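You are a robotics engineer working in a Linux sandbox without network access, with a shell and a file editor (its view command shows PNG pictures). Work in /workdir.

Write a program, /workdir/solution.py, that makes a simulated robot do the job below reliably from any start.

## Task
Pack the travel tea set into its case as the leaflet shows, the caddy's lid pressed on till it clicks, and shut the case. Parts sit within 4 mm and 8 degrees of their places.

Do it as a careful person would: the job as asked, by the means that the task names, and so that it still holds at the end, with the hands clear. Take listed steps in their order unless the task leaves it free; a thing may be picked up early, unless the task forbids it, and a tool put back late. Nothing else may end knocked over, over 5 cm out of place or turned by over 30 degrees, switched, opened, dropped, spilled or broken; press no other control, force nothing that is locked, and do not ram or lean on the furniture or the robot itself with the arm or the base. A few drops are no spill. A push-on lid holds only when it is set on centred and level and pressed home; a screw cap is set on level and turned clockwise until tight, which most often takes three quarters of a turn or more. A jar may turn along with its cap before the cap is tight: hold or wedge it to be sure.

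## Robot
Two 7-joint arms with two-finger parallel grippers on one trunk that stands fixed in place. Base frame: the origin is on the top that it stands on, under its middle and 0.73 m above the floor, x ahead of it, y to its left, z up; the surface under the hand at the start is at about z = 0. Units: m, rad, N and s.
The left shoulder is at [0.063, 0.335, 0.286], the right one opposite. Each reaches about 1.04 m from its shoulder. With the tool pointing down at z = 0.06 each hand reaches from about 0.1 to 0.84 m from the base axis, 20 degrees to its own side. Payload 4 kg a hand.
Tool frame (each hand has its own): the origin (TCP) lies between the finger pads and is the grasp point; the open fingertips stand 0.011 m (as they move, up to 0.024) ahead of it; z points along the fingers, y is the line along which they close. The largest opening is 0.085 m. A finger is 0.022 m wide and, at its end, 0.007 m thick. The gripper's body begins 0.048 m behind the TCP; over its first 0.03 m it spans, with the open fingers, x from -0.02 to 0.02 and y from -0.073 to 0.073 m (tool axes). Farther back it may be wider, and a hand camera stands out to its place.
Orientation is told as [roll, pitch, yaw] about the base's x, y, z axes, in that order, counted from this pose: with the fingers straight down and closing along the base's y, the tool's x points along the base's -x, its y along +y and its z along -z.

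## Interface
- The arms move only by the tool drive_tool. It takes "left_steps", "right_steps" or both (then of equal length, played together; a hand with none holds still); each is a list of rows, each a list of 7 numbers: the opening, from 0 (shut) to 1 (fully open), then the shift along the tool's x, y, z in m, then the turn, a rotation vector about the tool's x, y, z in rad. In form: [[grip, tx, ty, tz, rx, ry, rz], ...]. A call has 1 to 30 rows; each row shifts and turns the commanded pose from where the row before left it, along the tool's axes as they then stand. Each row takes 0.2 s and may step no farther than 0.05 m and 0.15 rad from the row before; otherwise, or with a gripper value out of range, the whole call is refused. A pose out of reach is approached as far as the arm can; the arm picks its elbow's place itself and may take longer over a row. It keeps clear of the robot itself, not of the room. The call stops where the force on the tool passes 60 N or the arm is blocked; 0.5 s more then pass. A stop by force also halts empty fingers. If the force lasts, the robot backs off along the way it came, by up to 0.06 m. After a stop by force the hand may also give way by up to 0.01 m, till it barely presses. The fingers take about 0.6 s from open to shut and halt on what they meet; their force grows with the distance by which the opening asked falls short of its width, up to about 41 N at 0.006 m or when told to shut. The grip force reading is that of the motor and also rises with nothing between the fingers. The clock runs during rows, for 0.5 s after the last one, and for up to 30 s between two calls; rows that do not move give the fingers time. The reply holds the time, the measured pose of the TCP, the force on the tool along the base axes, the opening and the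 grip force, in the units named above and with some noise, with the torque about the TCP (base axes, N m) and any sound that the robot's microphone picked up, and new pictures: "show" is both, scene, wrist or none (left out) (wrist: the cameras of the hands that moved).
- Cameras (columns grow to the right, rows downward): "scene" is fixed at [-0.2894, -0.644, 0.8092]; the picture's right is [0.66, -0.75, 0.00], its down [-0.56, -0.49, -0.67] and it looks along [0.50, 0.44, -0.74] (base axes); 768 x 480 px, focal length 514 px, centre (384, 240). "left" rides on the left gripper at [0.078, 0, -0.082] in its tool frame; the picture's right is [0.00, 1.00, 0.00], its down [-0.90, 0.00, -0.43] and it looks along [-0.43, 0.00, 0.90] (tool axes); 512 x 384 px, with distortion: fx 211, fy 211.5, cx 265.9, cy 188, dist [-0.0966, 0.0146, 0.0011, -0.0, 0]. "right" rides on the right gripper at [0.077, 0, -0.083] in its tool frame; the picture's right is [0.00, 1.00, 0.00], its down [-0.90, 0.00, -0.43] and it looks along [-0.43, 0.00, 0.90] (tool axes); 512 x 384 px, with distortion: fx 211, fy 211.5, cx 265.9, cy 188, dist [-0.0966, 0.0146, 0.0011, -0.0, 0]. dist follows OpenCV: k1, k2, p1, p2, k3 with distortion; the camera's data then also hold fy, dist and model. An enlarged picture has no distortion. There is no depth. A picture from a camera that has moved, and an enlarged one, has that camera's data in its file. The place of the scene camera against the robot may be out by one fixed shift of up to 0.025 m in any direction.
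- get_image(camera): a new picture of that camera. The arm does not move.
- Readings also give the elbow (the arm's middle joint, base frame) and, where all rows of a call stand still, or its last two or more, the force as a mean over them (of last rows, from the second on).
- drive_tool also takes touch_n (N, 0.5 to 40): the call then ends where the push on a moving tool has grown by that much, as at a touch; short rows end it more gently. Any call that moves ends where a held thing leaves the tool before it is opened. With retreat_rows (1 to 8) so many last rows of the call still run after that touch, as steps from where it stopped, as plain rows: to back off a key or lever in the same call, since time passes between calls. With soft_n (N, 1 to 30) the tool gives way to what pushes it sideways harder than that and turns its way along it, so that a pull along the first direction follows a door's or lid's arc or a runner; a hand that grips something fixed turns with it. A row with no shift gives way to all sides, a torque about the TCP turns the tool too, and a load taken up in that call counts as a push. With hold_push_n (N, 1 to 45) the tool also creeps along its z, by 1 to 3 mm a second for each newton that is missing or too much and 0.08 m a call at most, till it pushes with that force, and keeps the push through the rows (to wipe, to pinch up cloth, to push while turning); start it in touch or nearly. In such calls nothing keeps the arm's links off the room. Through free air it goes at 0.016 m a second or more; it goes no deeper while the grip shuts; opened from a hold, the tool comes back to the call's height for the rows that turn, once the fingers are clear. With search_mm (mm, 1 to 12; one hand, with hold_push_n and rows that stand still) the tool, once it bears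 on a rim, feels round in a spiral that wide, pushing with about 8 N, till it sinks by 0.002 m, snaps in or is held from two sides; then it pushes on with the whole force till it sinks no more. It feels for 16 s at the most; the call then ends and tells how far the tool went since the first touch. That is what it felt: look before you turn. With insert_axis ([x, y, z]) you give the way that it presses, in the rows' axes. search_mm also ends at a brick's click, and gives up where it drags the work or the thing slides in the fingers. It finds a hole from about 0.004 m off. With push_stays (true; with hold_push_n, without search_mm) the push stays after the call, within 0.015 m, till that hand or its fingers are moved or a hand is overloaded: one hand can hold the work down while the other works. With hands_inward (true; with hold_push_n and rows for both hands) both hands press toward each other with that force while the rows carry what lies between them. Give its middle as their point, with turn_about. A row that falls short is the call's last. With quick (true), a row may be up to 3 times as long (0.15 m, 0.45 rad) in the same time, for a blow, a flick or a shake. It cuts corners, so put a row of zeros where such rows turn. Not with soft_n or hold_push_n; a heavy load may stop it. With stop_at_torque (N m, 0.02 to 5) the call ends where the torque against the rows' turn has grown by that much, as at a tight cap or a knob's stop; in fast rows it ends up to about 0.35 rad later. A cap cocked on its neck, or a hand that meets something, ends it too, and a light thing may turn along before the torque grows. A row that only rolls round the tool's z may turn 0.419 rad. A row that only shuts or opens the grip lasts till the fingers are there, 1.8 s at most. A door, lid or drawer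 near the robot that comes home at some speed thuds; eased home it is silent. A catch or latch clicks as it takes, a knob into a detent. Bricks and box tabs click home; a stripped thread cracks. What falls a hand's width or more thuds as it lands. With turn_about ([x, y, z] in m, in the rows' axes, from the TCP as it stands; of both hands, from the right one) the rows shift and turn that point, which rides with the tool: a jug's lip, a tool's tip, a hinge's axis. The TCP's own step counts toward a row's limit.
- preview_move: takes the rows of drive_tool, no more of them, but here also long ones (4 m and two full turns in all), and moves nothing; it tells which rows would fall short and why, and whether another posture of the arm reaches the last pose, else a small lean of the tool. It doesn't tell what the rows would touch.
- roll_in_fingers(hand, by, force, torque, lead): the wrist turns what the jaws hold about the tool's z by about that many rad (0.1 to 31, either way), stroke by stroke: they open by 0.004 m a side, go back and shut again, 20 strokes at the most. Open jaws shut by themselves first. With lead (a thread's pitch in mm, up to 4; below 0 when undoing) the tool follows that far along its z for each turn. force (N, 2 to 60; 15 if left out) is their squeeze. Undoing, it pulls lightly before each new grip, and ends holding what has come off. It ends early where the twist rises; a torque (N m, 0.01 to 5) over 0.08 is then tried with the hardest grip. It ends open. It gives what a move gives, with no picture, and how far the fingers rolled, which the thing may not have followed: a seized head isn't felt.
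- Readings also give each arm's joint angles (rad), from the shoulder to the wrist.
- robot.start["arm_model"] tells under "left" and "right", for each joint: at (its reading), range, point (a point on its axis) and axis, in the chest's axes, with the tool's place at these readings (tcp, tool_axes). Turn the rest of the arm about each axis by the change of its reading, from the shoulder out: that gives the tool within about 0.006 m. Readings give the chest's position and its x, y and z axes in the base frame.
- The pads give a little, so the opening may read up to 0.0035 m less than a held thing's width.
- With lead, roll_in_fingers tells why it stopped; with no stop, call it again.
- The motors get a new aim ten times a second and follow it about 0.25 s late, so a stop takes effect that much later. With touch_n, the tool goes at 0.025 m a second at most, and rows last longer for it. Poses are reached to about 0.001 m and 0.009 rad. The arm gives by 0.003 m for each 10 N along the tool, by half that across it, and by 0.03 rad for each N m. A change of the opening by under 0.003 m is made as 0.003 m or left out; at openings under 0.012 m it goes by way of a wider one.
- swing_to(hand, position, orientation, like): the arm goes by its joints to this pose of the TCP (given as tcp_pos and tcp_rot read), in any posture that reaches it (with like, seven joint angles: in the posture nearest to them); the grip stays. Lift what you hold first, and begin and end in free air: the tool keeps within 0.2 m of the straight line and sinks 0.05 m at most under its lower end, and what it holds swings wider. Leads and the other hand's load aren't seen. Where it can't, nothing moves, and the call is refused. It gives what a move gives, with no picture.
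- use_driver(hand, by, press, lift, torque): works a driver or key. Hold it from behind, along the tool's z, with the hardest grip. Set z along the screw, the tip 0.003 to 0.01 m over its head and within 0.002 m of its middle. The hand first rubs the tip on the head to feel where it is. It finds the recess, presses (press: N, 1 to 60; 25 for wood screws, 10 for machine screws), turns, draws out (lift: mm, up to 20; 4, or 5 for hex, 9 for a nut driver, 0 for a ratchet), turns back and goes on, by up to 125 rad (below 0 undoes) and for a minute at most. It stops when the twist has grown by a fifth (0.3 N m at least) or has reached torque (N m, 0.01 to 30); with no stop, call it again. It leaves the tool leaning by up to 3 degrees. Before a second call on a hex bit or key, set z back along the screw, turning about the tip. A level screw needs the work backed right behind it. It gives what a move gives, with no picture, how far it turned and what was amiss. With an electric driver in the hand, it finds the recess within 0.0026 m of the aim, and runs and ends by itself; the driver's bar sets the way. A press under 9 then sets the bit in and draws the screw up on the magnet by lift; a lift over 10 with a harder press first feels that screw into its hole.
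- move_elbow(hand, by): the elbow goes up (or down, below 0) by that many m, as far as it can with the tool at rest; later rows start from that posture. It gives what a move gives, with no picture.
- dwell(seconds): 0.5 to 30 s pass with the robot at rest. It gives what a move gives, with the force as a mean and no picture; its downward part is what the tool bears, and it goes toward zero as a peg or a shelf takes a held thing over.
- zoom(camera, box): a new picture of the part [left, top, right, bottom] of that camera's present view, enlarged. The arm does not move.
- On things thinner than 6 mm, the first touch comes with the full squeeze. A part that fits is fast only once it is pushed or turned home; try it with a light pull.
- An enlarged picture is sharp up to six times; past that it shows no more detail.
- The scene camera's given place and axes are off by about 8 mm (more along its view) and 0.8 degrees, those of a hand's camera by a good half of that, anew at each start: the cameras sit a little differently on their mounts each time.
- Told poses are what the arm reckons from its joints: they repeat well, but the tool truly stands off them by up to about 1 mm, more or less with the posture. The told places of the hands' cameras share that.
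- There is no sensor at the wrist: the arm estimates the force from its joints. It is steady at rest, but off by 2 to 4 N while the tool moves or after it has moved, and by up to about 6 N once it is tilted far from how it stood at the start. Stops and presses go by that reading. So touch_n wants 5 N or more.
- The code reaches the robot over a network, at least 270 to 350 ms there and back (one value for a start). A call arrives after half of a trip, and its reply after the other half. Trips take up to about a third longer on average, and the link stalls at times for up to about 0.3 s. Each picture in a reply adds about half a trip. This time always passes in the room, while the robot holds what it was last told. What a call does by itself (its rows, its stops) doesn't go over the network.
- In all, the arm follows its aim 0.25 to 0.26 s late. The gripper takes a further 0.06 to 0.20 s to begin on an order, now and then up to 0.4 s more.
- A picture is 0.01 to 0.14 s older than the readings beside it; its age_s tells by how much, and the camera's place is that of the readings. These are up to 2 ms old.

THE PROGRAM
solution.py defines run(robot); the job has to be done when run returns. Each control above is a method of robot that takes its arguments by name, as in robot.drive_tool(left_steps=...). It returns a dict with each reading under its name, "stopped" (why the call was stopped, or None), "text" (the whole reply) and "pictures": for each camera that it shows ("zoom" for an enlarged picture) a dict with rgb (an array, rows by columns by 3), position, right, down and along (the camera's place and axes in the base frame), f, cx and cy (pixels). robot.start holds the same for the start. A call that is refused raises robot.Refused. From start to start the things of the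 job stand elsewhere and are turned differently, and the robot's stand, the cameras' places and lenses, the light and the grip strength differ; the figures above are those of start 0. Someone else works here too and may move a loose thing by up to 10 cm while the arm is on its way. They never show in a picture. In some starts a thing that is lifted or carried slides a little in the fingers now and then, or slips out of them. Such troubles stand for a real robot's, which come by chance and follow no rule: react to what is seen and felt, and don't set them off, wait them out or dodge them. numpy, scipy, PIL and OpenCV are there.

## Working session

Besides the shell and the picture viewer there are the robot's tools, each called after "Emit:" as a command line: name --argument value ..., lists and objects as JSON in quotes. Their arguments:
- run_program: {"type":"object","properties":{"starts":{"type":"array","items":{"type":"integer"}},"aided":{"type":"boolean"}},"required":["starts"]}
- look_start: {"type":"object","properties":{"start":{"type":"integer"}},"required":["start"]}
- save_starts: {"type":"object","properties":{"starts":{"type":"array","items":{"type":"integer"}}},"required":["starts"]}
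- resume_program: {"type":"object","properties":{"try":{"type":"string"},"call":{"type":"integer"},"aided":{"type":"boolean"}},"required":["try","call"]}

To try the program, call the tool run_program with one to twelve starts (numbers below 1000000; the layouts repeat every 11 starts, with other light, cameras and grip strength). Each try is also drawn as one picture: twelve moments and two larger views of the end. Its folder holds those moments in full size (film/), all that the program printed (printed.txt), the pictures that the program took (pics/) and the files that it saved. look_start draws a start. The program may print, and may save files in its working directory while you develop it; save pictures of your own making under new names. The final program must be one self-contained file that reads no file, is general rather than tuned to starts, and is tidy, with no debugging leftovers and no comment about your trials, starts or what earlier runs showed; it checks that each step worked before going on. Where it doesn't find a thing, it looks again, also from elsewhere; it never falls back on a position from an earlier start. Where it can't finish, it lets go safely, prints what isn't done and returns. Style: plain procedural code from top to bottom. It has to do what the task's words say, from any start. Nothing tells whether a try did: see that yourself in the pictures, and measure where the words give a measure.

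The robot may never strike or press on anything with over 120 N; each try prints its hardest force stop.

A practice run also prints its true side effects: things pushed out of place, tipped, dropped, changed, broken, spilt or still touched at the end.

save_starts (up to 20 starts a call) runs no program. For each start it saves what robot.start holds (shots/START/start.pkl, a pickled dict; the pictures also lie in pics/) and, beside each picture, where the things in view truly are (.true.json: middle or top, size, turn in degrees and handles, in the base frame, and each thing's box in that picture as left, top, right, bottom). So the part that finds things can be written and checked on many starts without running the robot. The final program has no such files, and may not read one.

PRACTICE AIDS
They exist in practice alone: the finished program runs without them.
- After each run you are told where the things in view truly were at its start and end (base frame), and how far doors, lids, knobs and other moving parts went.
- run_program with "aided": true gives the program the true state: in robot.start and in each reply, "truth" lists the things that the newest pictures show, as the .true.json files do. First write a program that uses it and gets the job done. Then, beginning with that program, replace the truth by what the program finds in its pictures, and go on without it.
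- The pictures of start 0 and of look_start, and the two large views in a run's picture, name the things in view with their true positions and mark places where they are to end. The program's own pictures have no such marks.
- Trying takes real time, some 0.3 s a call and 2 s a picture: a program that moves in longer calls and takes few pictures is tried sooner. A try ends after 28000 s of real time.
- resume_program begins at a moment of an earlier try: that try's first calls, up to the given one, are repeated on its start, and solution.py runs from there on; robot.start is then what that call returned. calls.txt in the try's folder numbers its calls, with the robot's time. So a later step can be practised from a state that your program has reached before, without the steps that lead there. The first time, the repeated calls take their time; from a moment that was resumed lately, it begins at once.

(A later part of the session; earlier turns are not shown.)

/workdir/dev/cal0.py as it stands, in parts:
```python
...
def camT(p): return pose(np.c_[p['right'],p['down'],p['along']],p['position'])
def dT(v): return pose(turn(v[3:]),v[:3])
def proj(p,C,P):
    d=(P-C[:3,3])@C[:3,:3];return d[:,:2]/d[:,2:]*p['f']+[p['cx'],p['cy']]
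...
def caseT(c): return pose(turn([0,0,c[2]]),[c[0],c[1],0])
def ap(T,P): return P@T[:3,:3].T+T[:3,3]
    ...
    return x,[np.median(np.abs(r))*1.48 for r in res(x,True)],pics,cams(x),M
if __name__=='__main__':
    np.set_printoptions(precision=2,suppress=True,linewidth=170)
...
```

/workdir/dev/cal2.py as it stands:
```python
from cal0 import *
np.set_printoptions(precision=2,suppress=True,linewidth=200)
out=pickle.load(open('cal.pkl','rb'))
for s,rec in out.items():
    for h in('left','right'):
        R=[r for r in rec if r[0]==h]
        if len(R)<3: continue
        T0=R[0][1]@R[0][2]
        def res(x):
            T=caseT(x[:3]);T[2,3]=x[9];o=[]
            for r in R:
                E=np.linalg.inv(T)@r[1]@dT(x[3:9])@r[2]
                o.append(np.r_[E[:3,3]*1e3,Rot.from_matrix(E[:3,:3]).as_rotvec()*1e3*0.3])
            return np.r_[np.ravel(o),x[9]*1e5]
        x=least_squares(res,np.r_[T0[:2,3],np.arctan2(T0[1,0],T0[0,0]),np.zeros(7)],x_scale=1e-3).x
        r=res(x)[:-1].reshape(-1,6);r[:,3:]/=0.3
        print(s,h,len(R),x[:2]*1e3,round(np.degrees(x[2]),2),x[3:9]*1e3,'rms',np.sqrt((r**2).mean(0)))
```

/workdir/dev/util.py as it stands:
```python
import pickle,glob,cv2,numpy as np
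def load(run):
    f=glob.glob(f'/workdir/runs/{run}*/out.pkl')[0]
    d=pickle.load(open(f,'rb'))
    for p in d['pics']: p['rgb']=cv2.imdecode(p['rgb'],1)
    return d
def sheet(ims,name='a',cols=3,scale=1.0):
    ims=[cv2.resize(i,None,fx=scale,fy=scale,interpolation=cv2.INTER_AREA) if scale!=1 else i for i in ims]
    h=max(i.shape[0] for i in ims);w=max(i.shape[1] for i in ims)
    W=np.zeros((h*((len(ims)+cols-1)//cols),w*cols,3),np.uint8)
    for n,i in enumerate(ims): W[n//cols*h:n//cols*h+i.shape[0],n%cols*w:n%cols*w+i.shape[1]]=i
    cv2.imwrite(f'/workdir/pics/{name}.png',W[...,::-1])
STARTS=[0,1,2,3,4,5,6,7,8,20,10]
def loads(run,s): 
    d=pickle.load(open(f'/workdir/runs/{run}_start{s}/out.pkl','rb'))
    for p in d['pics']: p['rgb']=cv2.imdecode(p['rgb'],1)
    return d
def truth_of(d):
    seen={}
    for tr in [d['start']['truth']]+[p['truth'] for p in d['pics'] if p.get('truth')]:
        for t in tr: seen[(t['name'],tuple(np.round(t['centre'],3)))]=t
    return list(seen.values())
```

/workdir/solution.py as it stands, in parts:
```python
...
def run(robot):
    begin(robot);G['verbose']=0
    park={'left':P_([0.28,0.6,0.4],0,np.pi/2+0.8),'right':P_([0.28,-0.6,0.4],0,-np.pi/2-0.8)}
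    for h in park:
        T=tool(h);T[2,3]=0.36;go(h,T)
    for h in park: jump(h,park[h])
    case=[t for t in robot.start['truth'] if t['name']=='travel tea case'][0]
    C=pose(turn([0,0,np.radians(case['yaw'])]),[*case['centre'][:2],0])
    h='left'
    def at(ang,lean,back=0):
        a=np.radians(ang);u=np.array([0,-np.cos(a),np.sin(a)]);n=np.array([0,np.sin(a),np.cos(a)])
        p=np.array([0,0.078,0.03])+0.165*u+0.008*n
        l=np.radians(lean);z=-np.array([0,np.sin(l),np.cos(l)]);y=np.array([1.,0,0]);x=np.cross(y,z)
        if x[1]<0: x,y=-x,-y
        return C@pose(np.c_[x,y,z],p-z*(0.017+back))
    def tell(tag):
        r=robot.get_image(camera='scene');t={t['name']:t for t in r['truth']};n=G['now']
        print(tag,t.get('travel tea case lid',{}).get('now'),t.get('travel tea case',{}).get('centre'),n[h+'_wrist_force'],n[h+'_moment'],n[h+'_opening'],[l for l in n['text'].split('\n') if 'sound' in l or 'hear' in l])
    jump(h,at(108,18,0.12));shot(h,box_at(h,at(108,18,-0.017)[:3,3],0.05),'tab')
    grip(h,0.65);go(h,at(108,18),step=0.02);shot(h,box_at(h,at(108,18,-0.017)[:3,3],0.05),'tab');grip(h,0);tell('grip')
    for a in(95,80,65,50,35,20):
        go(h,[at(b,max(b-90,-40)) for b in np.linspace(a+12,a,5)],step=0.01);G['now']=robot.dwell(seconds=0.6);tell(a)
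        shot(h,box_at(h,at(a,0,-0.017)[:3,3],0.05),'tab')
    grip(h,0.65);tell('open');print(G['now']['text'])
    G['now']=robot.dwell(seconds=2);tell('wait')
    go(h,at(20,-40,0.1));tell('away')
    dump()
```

Emit:
run_program --starts '[9]' --aided true

```text
start 9: the program crashed; ended at 11 s after 5 calls; force stops 0; side effects: none; picture: runs/010_start9/film.png
truly, at the start (base frame, m): travel tea case middle [0.282, -0.137, 0.015], turned -92.0 degrees; little clay pot middle [0.409, 0.235, 0.032], turned 174.0 degrees; infuser basket middle [0.461, 0.329, 0.021], turned -70.0 degrees; clay pot lid middle [0.217, 0.067, 0.012], turned -53.0 degrees; glass tea pitcher middle [0.422, -0.341, 0.039], turned -86.0 degrees; small tea caddy middle [0.433, -0.491, 0.036], turned 169.0 degrees; small clay cup middle [0.271, 0.328, 0.021], turned -76.0 degrees; small clay cup middle [0.249, 0.225, 0.024], turned 141.0 degrees; small clay cup middle [0.254, -0.343, 0.024], turned -86.0 degrees; small clay cup middle [0.349, -0.357, 0.024], turned 146.0 degrees; bamboo tea scoop middle [0.266, -0.49, 0.016], turned -93.0 degrees; caddy lid middle [0.354, -0.468, 0.016], turned -64.0 degrees; travel tea case lid middle [0.418, -0.142, 0.093], turned to 108.0 degrees (shut 0.0, open 108.0); second tea set board middle [0.346, -0.407, 0.004], turned -86.0 degrees; tea set leaflet middle [0.625, 0.256, 0.133], turned -92.0 degrees; first tea set board middle [0.337, 0.214, 0.004], turned -89.0 degrees
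truly, at the end (base frame, m): travel tea case middle [0.282, -0.137, 0.015], turned -92.0 degrees; little clay pot middle [0.409, 0.235, 0.032], turned 174.0 degrees; infuser basket middle [0.461, 0.329, 0.021], turned -70.0 degrees; glass tea pitcher middle [0.422, -0.341, 0.039], turned -86.0 degrees; small tea caddy middle [0.433, -0.491, 0.036], turned 169.0 degrees; small clay cup middle [0.271, 0.328, 0.021], turned -76.0 degrees; small clay cup middle [0.249, 0.225, 0.024], turned 141.0 degrees; small clay cup middle [0.254, -0.343, 0.024], turned -86.0 degrees; small clay cup middle [0.349, -0.357, 0.024], turned 146.0 degrees; bamboo tea scoop middle [0.266, -0.49, 0.016], turned -93.0 degrees; caddy lid middle [0.354, -0.468, 0.016], turned -64.0 degrees; second tea set board middle [0.346, -0.407, 0.004], turned -86.0 degrees
truly, parts that move: travel tea case lid turns from 0 (shut) to 108 (open) degrees: 108 at the start, 108 to 108 on the way, 108 at the end
noik [ 0.46082258 -0.14324462  0.31474693]
Traceback (most recent call last):
  File "solution.py", line 100, in run
    jump(h,at(108,18,0.12));shot(h,box_at(h,at(108,18,-0.017)[:3,3],0.05),'tab')
                            ~~~~^^^^^^^^^^^^^^^^^^^^^^^^^^^^^^^^^^^^^^^^^^^^^^^^
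  File "solution.py", line 62, in shot
    r=G['robot'].zoom(camera=h,box=[float(x) for x in np.clip(box,0,[512,384,512,384])]);p=r['pictures']['zoom']
Refused: the box must be [left, top, right, bottom]
```

```bash
cd /workdir; sed -i "s/^    h='left'/    h='right'/" solution.py
```

```text
(no output)
```

Emit:
run_program --starts '[9]' --aided true

```text
start 9: the program ran to its end; ended at 58 s after 41 calls; force stops 0; side effects: none; picture: runs/011_start9/film.png
truly, at the start (base frame, m): travel tea case middle [0.282, -0.137, 0.015], turned -92.0 degrees; little clay pot middle [0.409, 0.235, 0.032], turned 174.0 degrees; infuser basket middle [0.461, 0.329, 0.021], turned -70.0 degrees; clay pot lid middle [0.217, 0.067, 0.012], turned -53.0 degrees; glass tea pitcher middle [0.422, -0.341, 0.039], turned -86.0 degrees; small tea caddy middle [0.433, -0.491, 0.036], turned 169.0 degrees; small clay cup middle [0.271, 0.328, 0.021], turned -76.0 degrees; small clay cup middle [0.249, 0.225, 0.024], turned 141.0 degrees; small clay cup middle [0.254, -0.343, 0.024], turned -86.0 degrees; small clay cup middle [0.349, -0.357, 0.024], turned 146.0 degrees; bamboo tea scoop middle [0.266, -0.49, 0.016], turned -93.0 degrees; caddy lid middle [0.354, -0.468, 0.016], turned -64.0 degrees; travel tea case lid middle [0.418, -0.142, 0.093], turned to 108.0 degrees (shut 0.0, open 108.0); second tea set board middle [0.346, -0.407, 0.004], turned -86.0 degrees; tea set leaflet middle [0.625, 0.256, 0.133], turned -92.0 degrees; first tea set board middle [0.337, 0.214, 0.004], turned -89.0 degrees
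truly, at the end (base frame, m): travel tea case middle [0.281, -0.134, 0.015], turned -92.0 degrees; little clay pot middle [0.409, 0.235, 0.032], turned 174.0 degrees; infuser basket middle [0.461, 0.329, 0.021], turned -70.0 degrees; clay pot lid middle [0.217, 0.067, 0.012], turned -53.0 degrees; glass tea pitcher middle [0.422, -0.341, 0.039], turned -86.0 degrees; small tea caddy middle [0.433, -0.491, 0.036], turned 169.0 degrees; small clay cup middle [0.271, 0.328, 0.021], turned -76.0 degrees; small clay cup middle [0.249, 0.225, 0.024], turned 141.0 degrees; small clay cup middle [0.254, -0.343, 0.024], turned -86.0 degrees; small clay cup middle [0.349, -0.357, 0.024], turned 146.0 degrees; bamboo tea scoop middle [0.266, -0.49, 0.016], turned -93.0 degrees; caddy lid middle [0.354, -0.468, 0.016], turned -64.0 degrees; travel tea case lid middle [0.282, -0.134, 0.069], turned to 2.5 degrees (shut 0.0, open 108.0); second tea set board middle [0.346, -0.407, 0.004], turned -86.0 degrees; first tea set board middle [0.337, 0.214, 0.004], turned -89.0 degrees
truly, parts that move: travel tea case lid turns from 0 (shut) to 108 (open) degrees: 108 at the start, 2.5 to 108 on the way, 2.5 at the end
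grip 108.0 [0.282, -0.136, 0.015] [-0.1, -0.3, -0.8] [-0.21, 0.0, -0.02] 0.032 []
95 95.9 [0.281, -0.137, 0.015] [0.7, 1.2, -2.2] [0.23, 0.1, 0.16] 0.032 []
80 83.0 [0.275, -0.137, 0.015] [0.0, 1.0, -3.8] [0.21, -0.05, 0.04] 0.032 []
65 68.1 [0.274, -0.137, 0.015] [0.2, 1.5, 5.9] [-0.37, 0.09, -0.52] 0.032 []
50 51.7 [0.279, -0.137, 0.015] [-2.9, -0.7, 2.5] [0.07, -0.28, -0.25] 0.032 []
35 42.3 [0.28, -0.135, 0.015] [-0.5, 0.9, -0.8] [-0.01, -0.31, 0.02] 0.032 []
20 39.1 [0.28, -0.134, 0.015] [1.2, -0.9, -0.4] [0.51, 0.14, -0.06] 0.032 []
open 29.9 [0.281, -0.134, 0.015] [0.0, 0.5, -0.8] [0.15, -0.07, -0.06] 0.0554 []
time_s: 51.7
left_tcp_pos: [0.2802, 0.6, 0.4002]
left_tcp_rot: [-0.002, -0.002, 2.37]
left_wrist_force: [1.9, -0.2, 0.3]
left_mean force: [1.91, -0.18, 0.29]
left_moment: [0.07, 0.3, -0.06]
left_opening: 0.0853
left_finger_force: 0.0
left_joint angles: [-0.798, 0.077, 0.103, 1.48, -0.007, 1.583, 1.67]
left_elbow: [0.079, 0.3568, 0.7052]
right_tcp_pos: [0.2242, -0.1322, 0.1522]
right_tcp_rot: [0.011, 0.7, 3.11]
right_wrist_force: [0.0, 0.5, -0.8]
right_mean force: [0.3, 0.48, -0.48]
right_moment: [0.15, -0.07, -0.06]
right_opening: 0.0554
right_finger_force: 0.2
right_joint angles: [0.848, 0.654, -1.26, 2.532, 1.148, 1.41, -3.07]
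right_elbow: [0.233, -0.1481, 0.6231]
right joints allow a turn about the tool's z of: [0.0, -4.887]
chest position: [-0.0001, 0.0002, 0.2858]
chest axes: [[1.0, 0.0, 0.0], [0.0, 1.0, 0.0], [0.0, 0.0, 1.0]]
wait 29.9 [0.281, -0.134, 0.015] [0.1, 0.5, -0.8] [0.15, -0.05, -0.05] 0.0554 []
away 2.5 [0.281, -0.134, 0.015] [-1.2, 2.2, -1.1] [-0.15, -0.45, -0.37] 0.0554 []
```

```bash
cd /workdir/dev; python3 -c "
from util import *
import glob
d=load('011')
ims=[p['rgb'] for p in d['pics']]
fs=sorted(glob.glob('/workdir/runs/011_start9/film/*.png'))
ims=[ims[i] for i in (0,1,3,4,5,7)]+[cv2.resize(cv2.imread(f)[...,::-1][60:300,250:570],(512,384)) for f in fs[-6:][::4]+fs[-1:]]
sheet([(255*(i/255.)**0.7).astype('uint8') for i in ims],scale=0.8)"
```

```text
(no output)
```

View /workdir/pics/a.png

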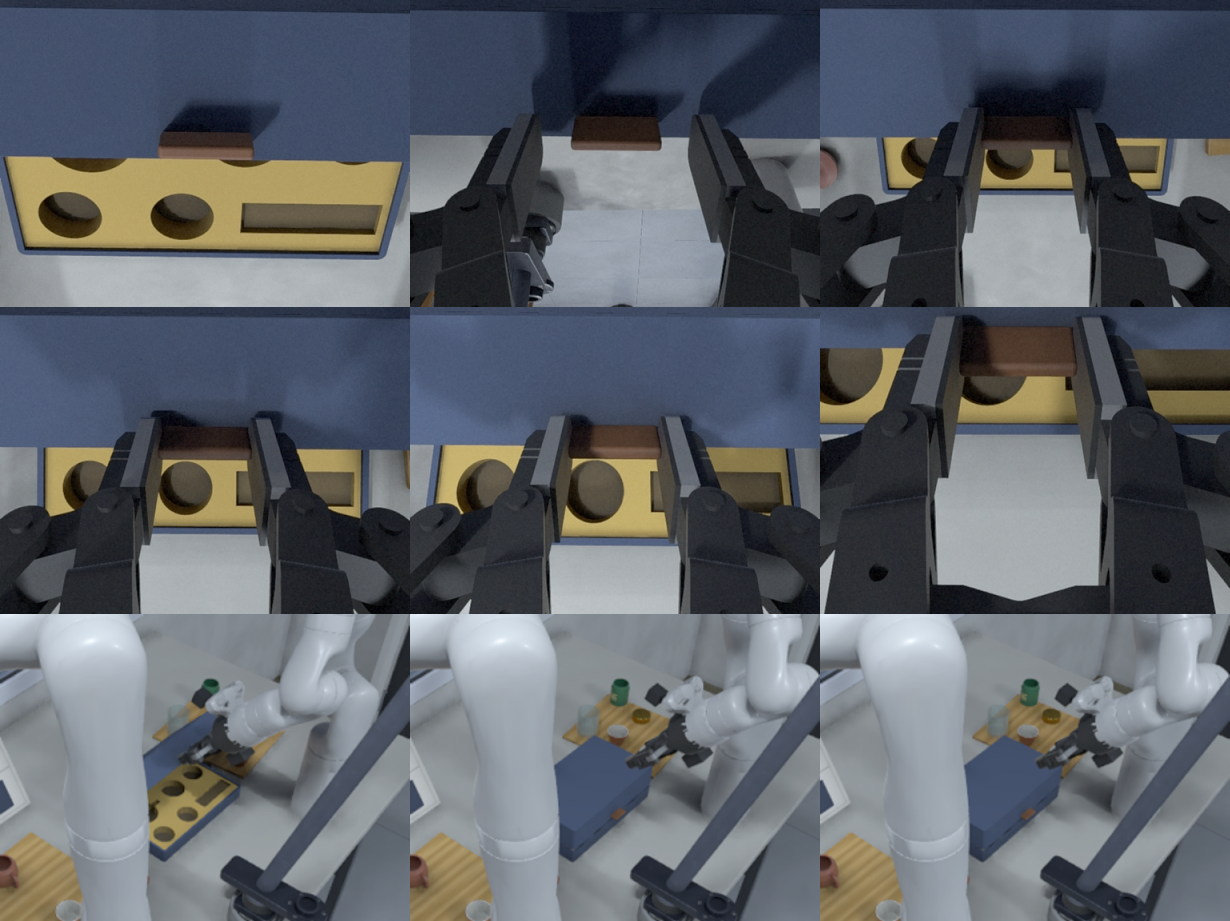

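```bash
cd /workdir
cd dev; python3 -c "
from util import *
import collections
by=collections.defaultdict(list)
for s in STARTS:
    d=loads('008',s)
    for p in d['pics']:
        if p['tag'].startswith('part'): by[p['tag'][5:].split(' [')[0]].append(cv2.resize(p['rgb'][:,64:448] if p['rgb'].shape[1]==512 else p['rgb'],(128,128),interpolation=cv2.INTER_AREA))
print({k:len(v) for k,v in by.items()})
ims=[]
for k,v in by.items():
    n=24 if 'cup' in k else 12
    ims+=[v[int(i)] for i in np.linspace(0,len(v)-1,n)]
sheet(ims,cols=12)"
```

```text
{'infuser basket': 18, 'clay pot lid': 22, 'small clay cup': 78, 'little clay pot': 22, 'glass tea pitcher': 21, 'small tea caddy': 19, 'bamboo tea scoop': 17, 'caddy lid': 16}
```

View /workdir/pics/a.png

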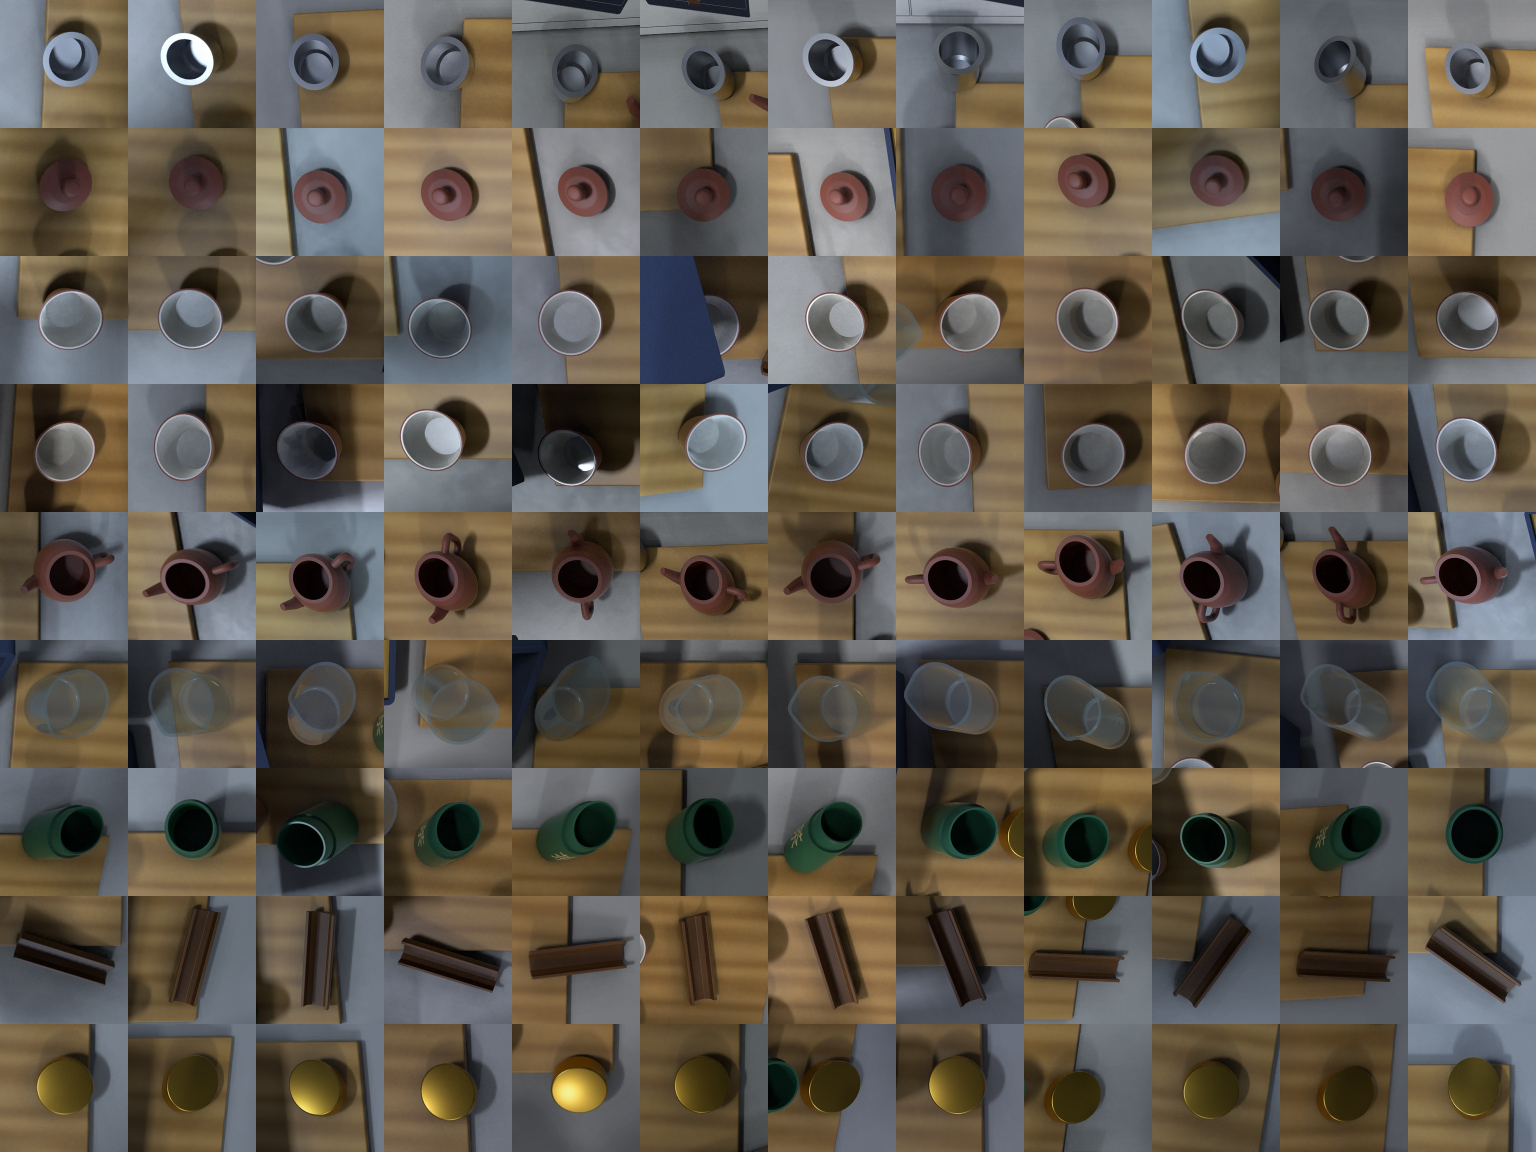

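```bash
cd /workdir/dev; cat > geo.py <<'EOF'
from cal0 import *
import json
rec=pickle.load(open('cal.pkl','rb'))
def handeye(s,h):
    R=[r for r in rec[s] if r[0]==h]
    if not R: return np.eye(4),None
    T0=R[0][1]@R[0][2]
    def res(x):
        T=caseT(x[:3]);o=[]
        for r in R:
            E=np.linalg.inv(T)@r[1]@dT(x[3:9])@r[2]
            o.append(np.r_[E[:3,3]/1.5e-4,Rot.from_matrix(E[:3,:3]).as_rotvec()/1.5e-3])
        return np.r_[np.ravel(o),x[3:6]/3e-3,x[6:]/5e-3]
    x=least_squares(res,np.r_[T0[:2,3],np.arctan2(T0[1,0],T0[0,0]),np.zeros(6)],x_scale=1e-3).x
    return dT(x[3:]),caseT(x[:3])
def rect(p,C,O,ex,ey,xr,yr,s,step):
    X,Y=np.meshgrid(np.arange(xr[0],xr[1],1/s),np.arange(yr[1],yr[0],-1/s));P=O+X[...,None]*ex/1e3+Y[...,None]*ey/1e3
    u=proj(p,C,P.reshape(-1,3)).reshape(X.shape+(2,)).astype(np.float32)
    im=cv2.remap(p['rgb'],u[...,0],u[...,1],cv2.INTER_CUBIC);im=(255*(im/255.)**0.65).astype(np.uint8)
    for x in range(int(np.ceil(xr[0]/step))*step,xr[1],step):
        for z in range(int(np.ceil(yr[0]/step))*step,yr[1],step):
            cv2.circle(im,(int((x-xr[0])*s),int((yr[1]-z)*s)),1,(255,0,0),-1)
        if x%(2*step)==0: cv2.putText(im,str(x),(int((x-xr[0])*s)-8,12),0,0.4,(0,255,0),1)
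    for z in range(int(np.ceil(yr[0]/step))*step,yr[1],step):
        if z%(2*step)==0: cv2.putText(im,str(z),(0,int((yr[1]-z)*s)+4),0,0.4,(0,255,0),1)
    return im
if __name__=='__main__':
    d=loads('008',5);ims=[]
    X,T=handeye(5,'left');lf=[t for t in truth_of(d) if 'leaflet' in t['name']][0]
    L=caseT([*lf['centre'][:2],np.radians(lf['yaw'])]);a=np.radians(27)
    for p in [p for p in d['pics'] if p['tag']=='survey'][:2]:
        ims.append(rect(p,camT(p)@X,ap(L,np.array([[0,-0.0965,0]]))[0],L[:3,0],L[:3,:3]@[0,np.sin(a),np.cos(a)],(-240,240),(-40,230),1.55,20))
    d=loads('008',20);X,T=handeye(20,'right');ps=[p for p in d['pics'] if p['tag']=='cal' and p['hand']=='right']
    for p in ps[2],ps[1]:
        ims.append(rect(p,camT(p)@X,T[:3,3]+[0,0,0.028],T[:3,0],T[:3,1],(-145,145),(-90,95),2.55,10))
    sheet(ims,cols=2)
    # pocket depth: score of floor ring
    lay=[(-72.3,26.4,29.9),(25.9,28.5,25.9),(94,28.5,22.9),(-90.3,-41.7,21.5),(-14.2,-41.7,21.5)]
    zs=np.arange(0,24,0.5);S=np.zeros((6,len(zs)))
    for s in (1,2,5,6,7,20):
        d=loads('008',s)
        for h in('left','right'):
            X,T=handeye(s,h)
            for p in d['pics']:
                if p['tag']!='cal' or p['hand']!=h: continue
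                C=camT(p)@X;g=np.log(cv2.GaussianBlur(p['rgb'][...,:2].mean(2),(0,0),0.7)+10);e=ap(np.linalg.inv(T),C[None,:3,3])[0]*1e3
                for i in range(6):
                    if i<5:
                        x,y,r=lay[i];v=np.array([x,y])-e[:2]
                        if np.linalg.norm(v)<70: continue
                        a=np.arctan2(v[1],v[0])+np.linspace(-.6,.6,20);xy=np.c_[x+r*np.cos(a),y+r*np.sin(a)]
                    else:
                        if abs(e[1]+41.7)<70: continue
                        xy=np.c_[np.linspace(40,100,20),np.zeros(20)-41.7-13.9*np.sign(e[1]+41.7)]
                    pr=[map_coordinates(g,proj(p,C,ap(T,np.c_[xy,0*xy[:,0]+z]/1e3)).T[::-1],order=1,mode='nearest').mean() for z in zs]
                    S[i]+=np.abs(np.gradient(pr))
    for i in range(6): print(i,zs[np.argmax(S[i,:40])],np.round(S[i,:42:2],2))
EOF
python3 geo.py
```

```text
0 8.0 [0.29 0.27 0.22 0.26 0.44 0.74 1.37 2.17 2.48 2.05 1.36 0.86 0.58 0.46
 0.41 0.39 0.39 0.38 0.37 0.37 0.41]
1 8.0 [0.14 0.14 0.12 0.09 0.14 0.28 0.62 0.97 1.07 0.86 0.51 0.29 0.19 0.18
 0.19 0.21 0.23 0.23 0.22 0.19 0.17]
2 8.0 [0.66 0.6  0.5  0.37 0.29 0.43 1.   1.58 1.83 1.65 1.25 0.85 0.6  0.5
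 0.48 0.5  0.56 0.61 0.62 0.62 0.72]
3 8.0 [0.53 0.5  0.42 0.31 0.41 0.88 1.79 2.78 3.14 2.69 1.86 1.14 0.67 0.47
 0.39 0.38 0.41 0.44 0.48 0.51 0.59]
4 8.0 [0.09 0.09 0.07 0.09 0.12 0.23 0.47 0.73 0.83 0.68 0.46 0.26 0.15 0.11
 0.09 0.09 0.1  0.12 0.13 0.15 0.17]
5 19.5 [0.03 0.04 0.04 0.04 0.04 0.04 0.04 0.04 0.05 0.05 0.05 0.05 0.05 0.05
 0.04 0.04 0.03 0.04 0.09 0.16 0.2 ]
```

View /workdir/pics/a.png

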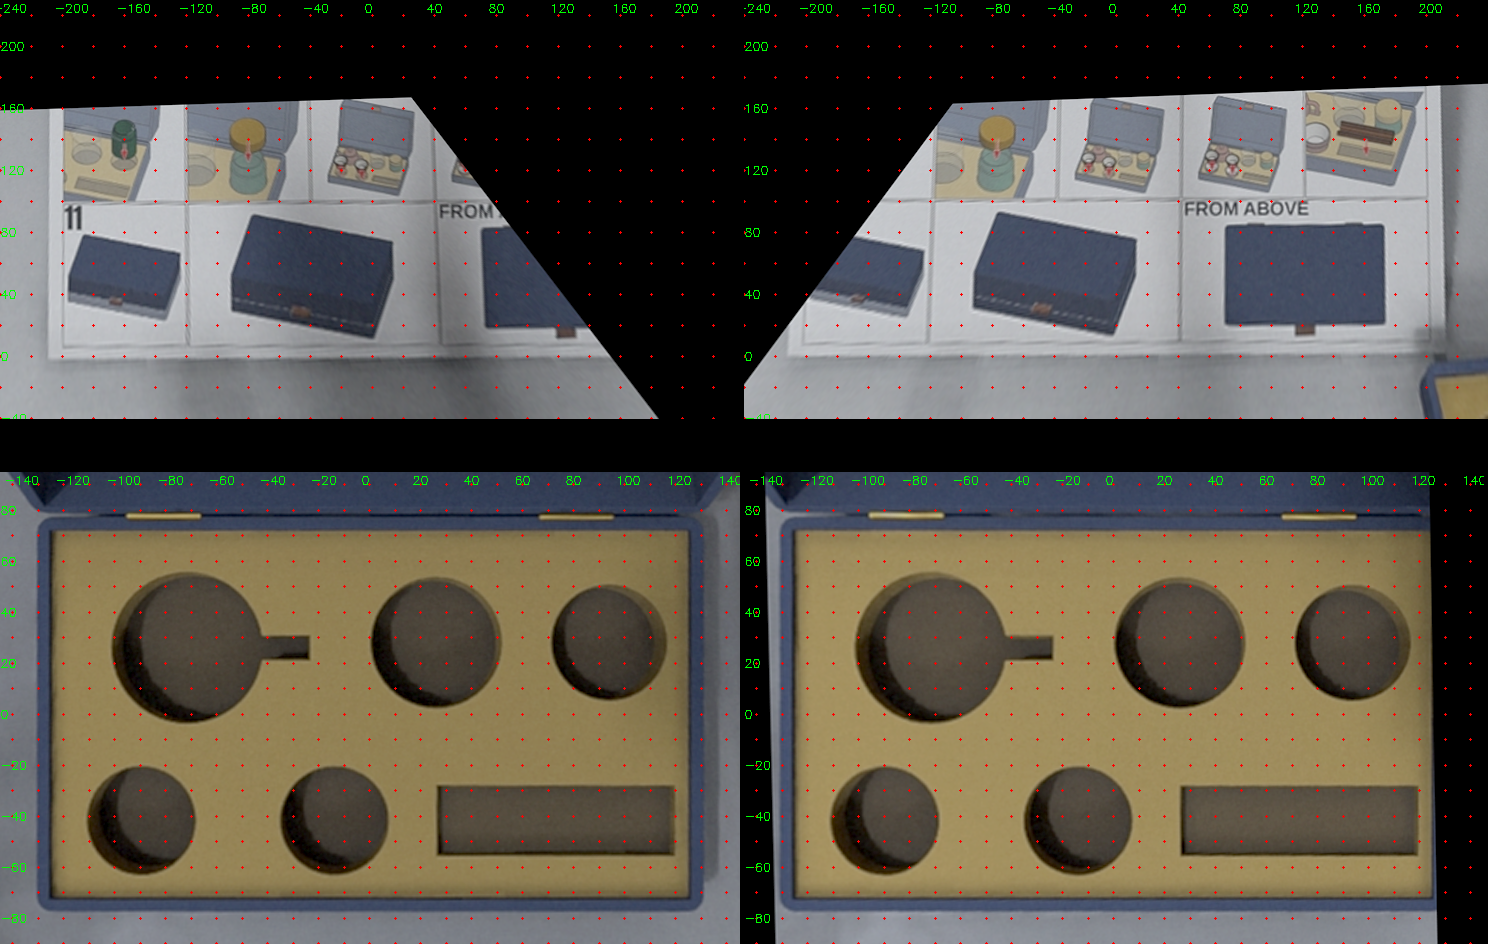

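```bash
cd /workdir; ls; ls dev runs; cat dev/base.py; cat dev/util.py
```

```text
dev
pics
runs
shots
solution.py
start0
dev:
base.py
cal.pkl
cal0.py
cal1.py
cal2.py
geo.py
layouts.json
side.py
util.py
xlib.py

runs:
002_start8
003_start9
004_start9
005_start10
007_start9
008_start0
008_start1
008_start10
008_start2
008_start20
008_start3
008_start4
008_start5
008_start6
008_start7
008_start8
009_start10
010_start9
011_start9
import numpy as np, pickle, cv2
from scipy.spatial.transform import Rotation as Rot
UP=np.array([0.,0,1]); R0=np.diag([-1.,1,-1])
CAM=np.array([0.078,0,-0.082]);ALONG=np.array([-0.431,0,0.902])
G={}
def turn(v): return Rot.from_rotvec(v).as_matrix()
def rot_of(rpy): return Rot.from_euler('xyz',rpy).as_matrix()@R0
def rpy_of(R): return Rot.from_matrix(R@R0).as_euler('xyz')
def pose(R,p):
    T=np.eye(4);T[:3,:3]=R;T[:3,3]=p;return T
def P_(p,pitch=0,yaw=0): return pose(rot_of([0,pitch,yaw]),p)
def tool(h): return pose(rot_of(G['now'][h+'_tcp_rot']),G['now'][h+'_tcp_pos'])
def begin(robot):
    G['robot']=robot;G['now']=robot.start;G['aim']={h:tool(h) for h in('left','right')};G['grip']={'left':1.,'right':1.};G['out']=[]
def go(h,Ts,step=0.045,**kw):
    if not isinstance(Ts,list): Ts=[Ts]
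    rows=[];A=G['aim'][h]
    for B in Ts:
        rv=Rot.from_matrix(A[:3,:3].T@B[:3,:3]).as_rotvec();d=B[:3,3]-A[:3,3]
        n=int(max(1,np.ceil(np.linalg.norm(d)/step),np.ceil(np.linalg.norm(rv)/0.14)))
        for i in range(n): rows.append([float(x) for x in [G['grip'][h],*((A[:3,:3]@turn(rv*i/n)).T@d/n),*(rv/n)]])
        A=B
    for i in range(0,len(rows),30):
        r=G['now']=G['robot'].drive_tool(**{h+'_steps':rows[i:i+30]},**kw)
        if r['stopped']:
            print('STOP',r['stopped']);G['aim'][h]=tool(h);return r
    G['aim'][h]=A
    E=np.linalg.inv(A)@tool(h)
    if G.get('verbose',1): print(h,A[:3,3].round(3),'err',((tool(h)-A)[:3,3]*1e3).round(1),(Rot.from_matrix(E[:3,:3]).as_rotvec()*1e3).round(0),r[h+'_joint angles'],r[h+'_wrist_force'])
    return r
def grip(h,g):
    G['grip'][h]=g;G['now']=G['robot'].drive_tool(**{h+'_steps':[[g,0,0,0,0,0,0]]});return G['now']
def swing(h,T,like=None):
    kw={} if like is None else {'like':[float(x) for x in like]}
    G['now']=G['robot'].swing_to(hand=h,position=[float(x) for x in T[:3,3]],orientation=[float(x) for x in rpy_of(T[:3,:3])],**kw);G['aim'][h]=T
    if G.get('verbose',1): print('swing',h,T[:3,3].round(3),((tool(h)-T)[:3,3]*1e3).round(1),G['now'][h+'_joint angles'],G['now']['stopped'])
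def fk(h,q):
    m=G['robot'].start['arm_model'][h];T=np.eye(4);pts=[];ax=[]
    for i in range(7):
        a=np.array(m['axis'][i]);p=np.array(m['point'][i])
        pts.append(T[:3,:3]@p+T[:3,3]);ax.append(T[:3,:3]@a)
        R=turn(a/np.linalg.norm(a)*(q[i]-m['at'][i]));T=T@pose(R,p-R@p)
    T=T@pose(np.array(m['tool_axes']).T,m['tcp']);c=np.array(G['robot'].start['chest position']);T[:3,3]+=c
    return T,np.array(pts)+c,np.array(ax)
def ik(h,T):
    best=None
    S=np.array([0.06,0.33 if h=='left' else -0.33]);W=T[:3,3]-0.31*T[:3,2];phi=np.arctan2(W[1]-S[1],W[0]-S[0]);s=1 if h=='left' else -1
    yaw=np.arctan2(-T[0,1],T[1,1])
    q=np.array([-s*phi,0.4,0,1.6,0,1.1,s*((phi-yaw)%(2*np.pi)-np.pi)])
    for it in range(60):
        F,p,a=fk(h,q);e=np.r_[T[:3,3]-F[:3,3],Rot.from_matrix(T[:3,:3]@F[:3,:3].T).as_rotvec()]
        J=np.vstack([np.cross(a,F[:3,3]-p).T,a.T]);J[:,2]=0
        d=J.T@np.linalg.solve(J@J.T+1e-4*np.eye(6),e);q+=d*min(1,0.4/np.abs(d).max())
        if np.linalg.norm(e)<1e-4: break
    q[6]=(q[6]+np.pi)%(2*np.pi)-np.pi
    m=np.array(G['robot'].start['arm_model'][h]['range'])
    return q if np.linalg.norm(e)<1e-3 and (q>m[:,0]+0.03).all() and (q<m[:,1]-0.03).all() else None
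def shot(h,box=None,tag=''):
    if box is None:
        r=G['robot'].get_image(camera=h);p=r['pictures'][h]
    else:
        r=G['robot'].zoom(camera=h,box=[float(x) for x in np.clip(box,0,[512,384,512,384])]);p=r['pictures']['zoom']
    p=dict(p,hand=h,tag=tag,tool=tool(h),q=G['now'][h+'_joint angles'],opening=G['now'][h+'_opening'],truth=r.get('truth'));G['out'].append(p)
    return p
def box_at(h,P,rad):
    c=G['robot'].start['pictures'][h];T=tool(h);d=T[:3,:3].T@(np.array(P)-T[:3,3])-CAM
    z=d@ALONG;x=d[1]/z;y=d@[-0.902,0,-0.431]/z;r2=x*x+y*y;k=c['dist'];s=1+k[0]*r2+k[1]*r2*r2
    u,v=c['f']*x*s+c['cx'],c['fy']*y*s+c['cy'];w=c['f']*rad/z
    return [u-w*4/3,v-w,u+w*4/3,v+w]
def campose(P,dist,pitch,yaw,up=0.0):
    R=rot_of([0,pitch,yaw]);a=turn(np.array([0,up,0]))@ALONG
    return pose(R,np.array(P)-dist*R@a-R@CAM)
def dump():
    for p in G['out']: p['rgb']=cv2.imencode('.png',p['rgb'])[1]
    pickle.dump({'pics':G['out'],'start':{k:v for k,v in G['robot'].start.items() if k!='pictures'},'cams':{h:{k:v for k,v in p.items() if k!='rgb'} for h,p in G['robot'].start['pictures'].items()}},open('out.pkl','wb'))
import pickle,glob,cv2,numpy as np
def load(run):
    f=glob.glob(f'/workdir/runs/{run}*/out.pkl')[0]
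    d=pickle.load(open(f,'rb'))
    for p in d['pics']: p['rgb']=cv2.imdecode(p['rgb'],1)
    return d
def sheet(ims,name='a',cols=3,scale=1.0):
    ims=[cv2.resize(i,None,fx=scale,fy=scale,interpolation=cv2.INTER_AREA) if scale!=1 else i for i in ims]
    h=max(i.shape[0] for i in ims);w=max(i.shape[1] for i in ims)
    W=np.zeros((h*((len(ims)+cols-1)//cols),w*cols,3),np.uint8)
    for n,i in enumerate(ims): W[n//cols*h:n//cols*h+i.shape[0],n%cols*w:n%cols*w+i.shape[1]]=i
    cv2.imwrite(f'/workdir/pics/{name}.png',W[...,::-1])
STARTS=[0,1,2,3,4,5,6,7,8,20,10]
def loads(run,s): 
    d=pickle.load(open(f'/workdir/runs/{run}_start{s}/out.pkl','rb'))
    for p in d['pics']: p['rgb']=cv2.imdecode(p['rgb'],1)
    return d
def truth_of(d):
    seen={}
    for tr in [d['start']['truth']]+[p['truth'] for p in d['pics'] if p.get('truth')]:
        for t in tr: seen[(t['name'],tuple(np.round(t['centre'],3)))]=t
    return list(seen.values())
```

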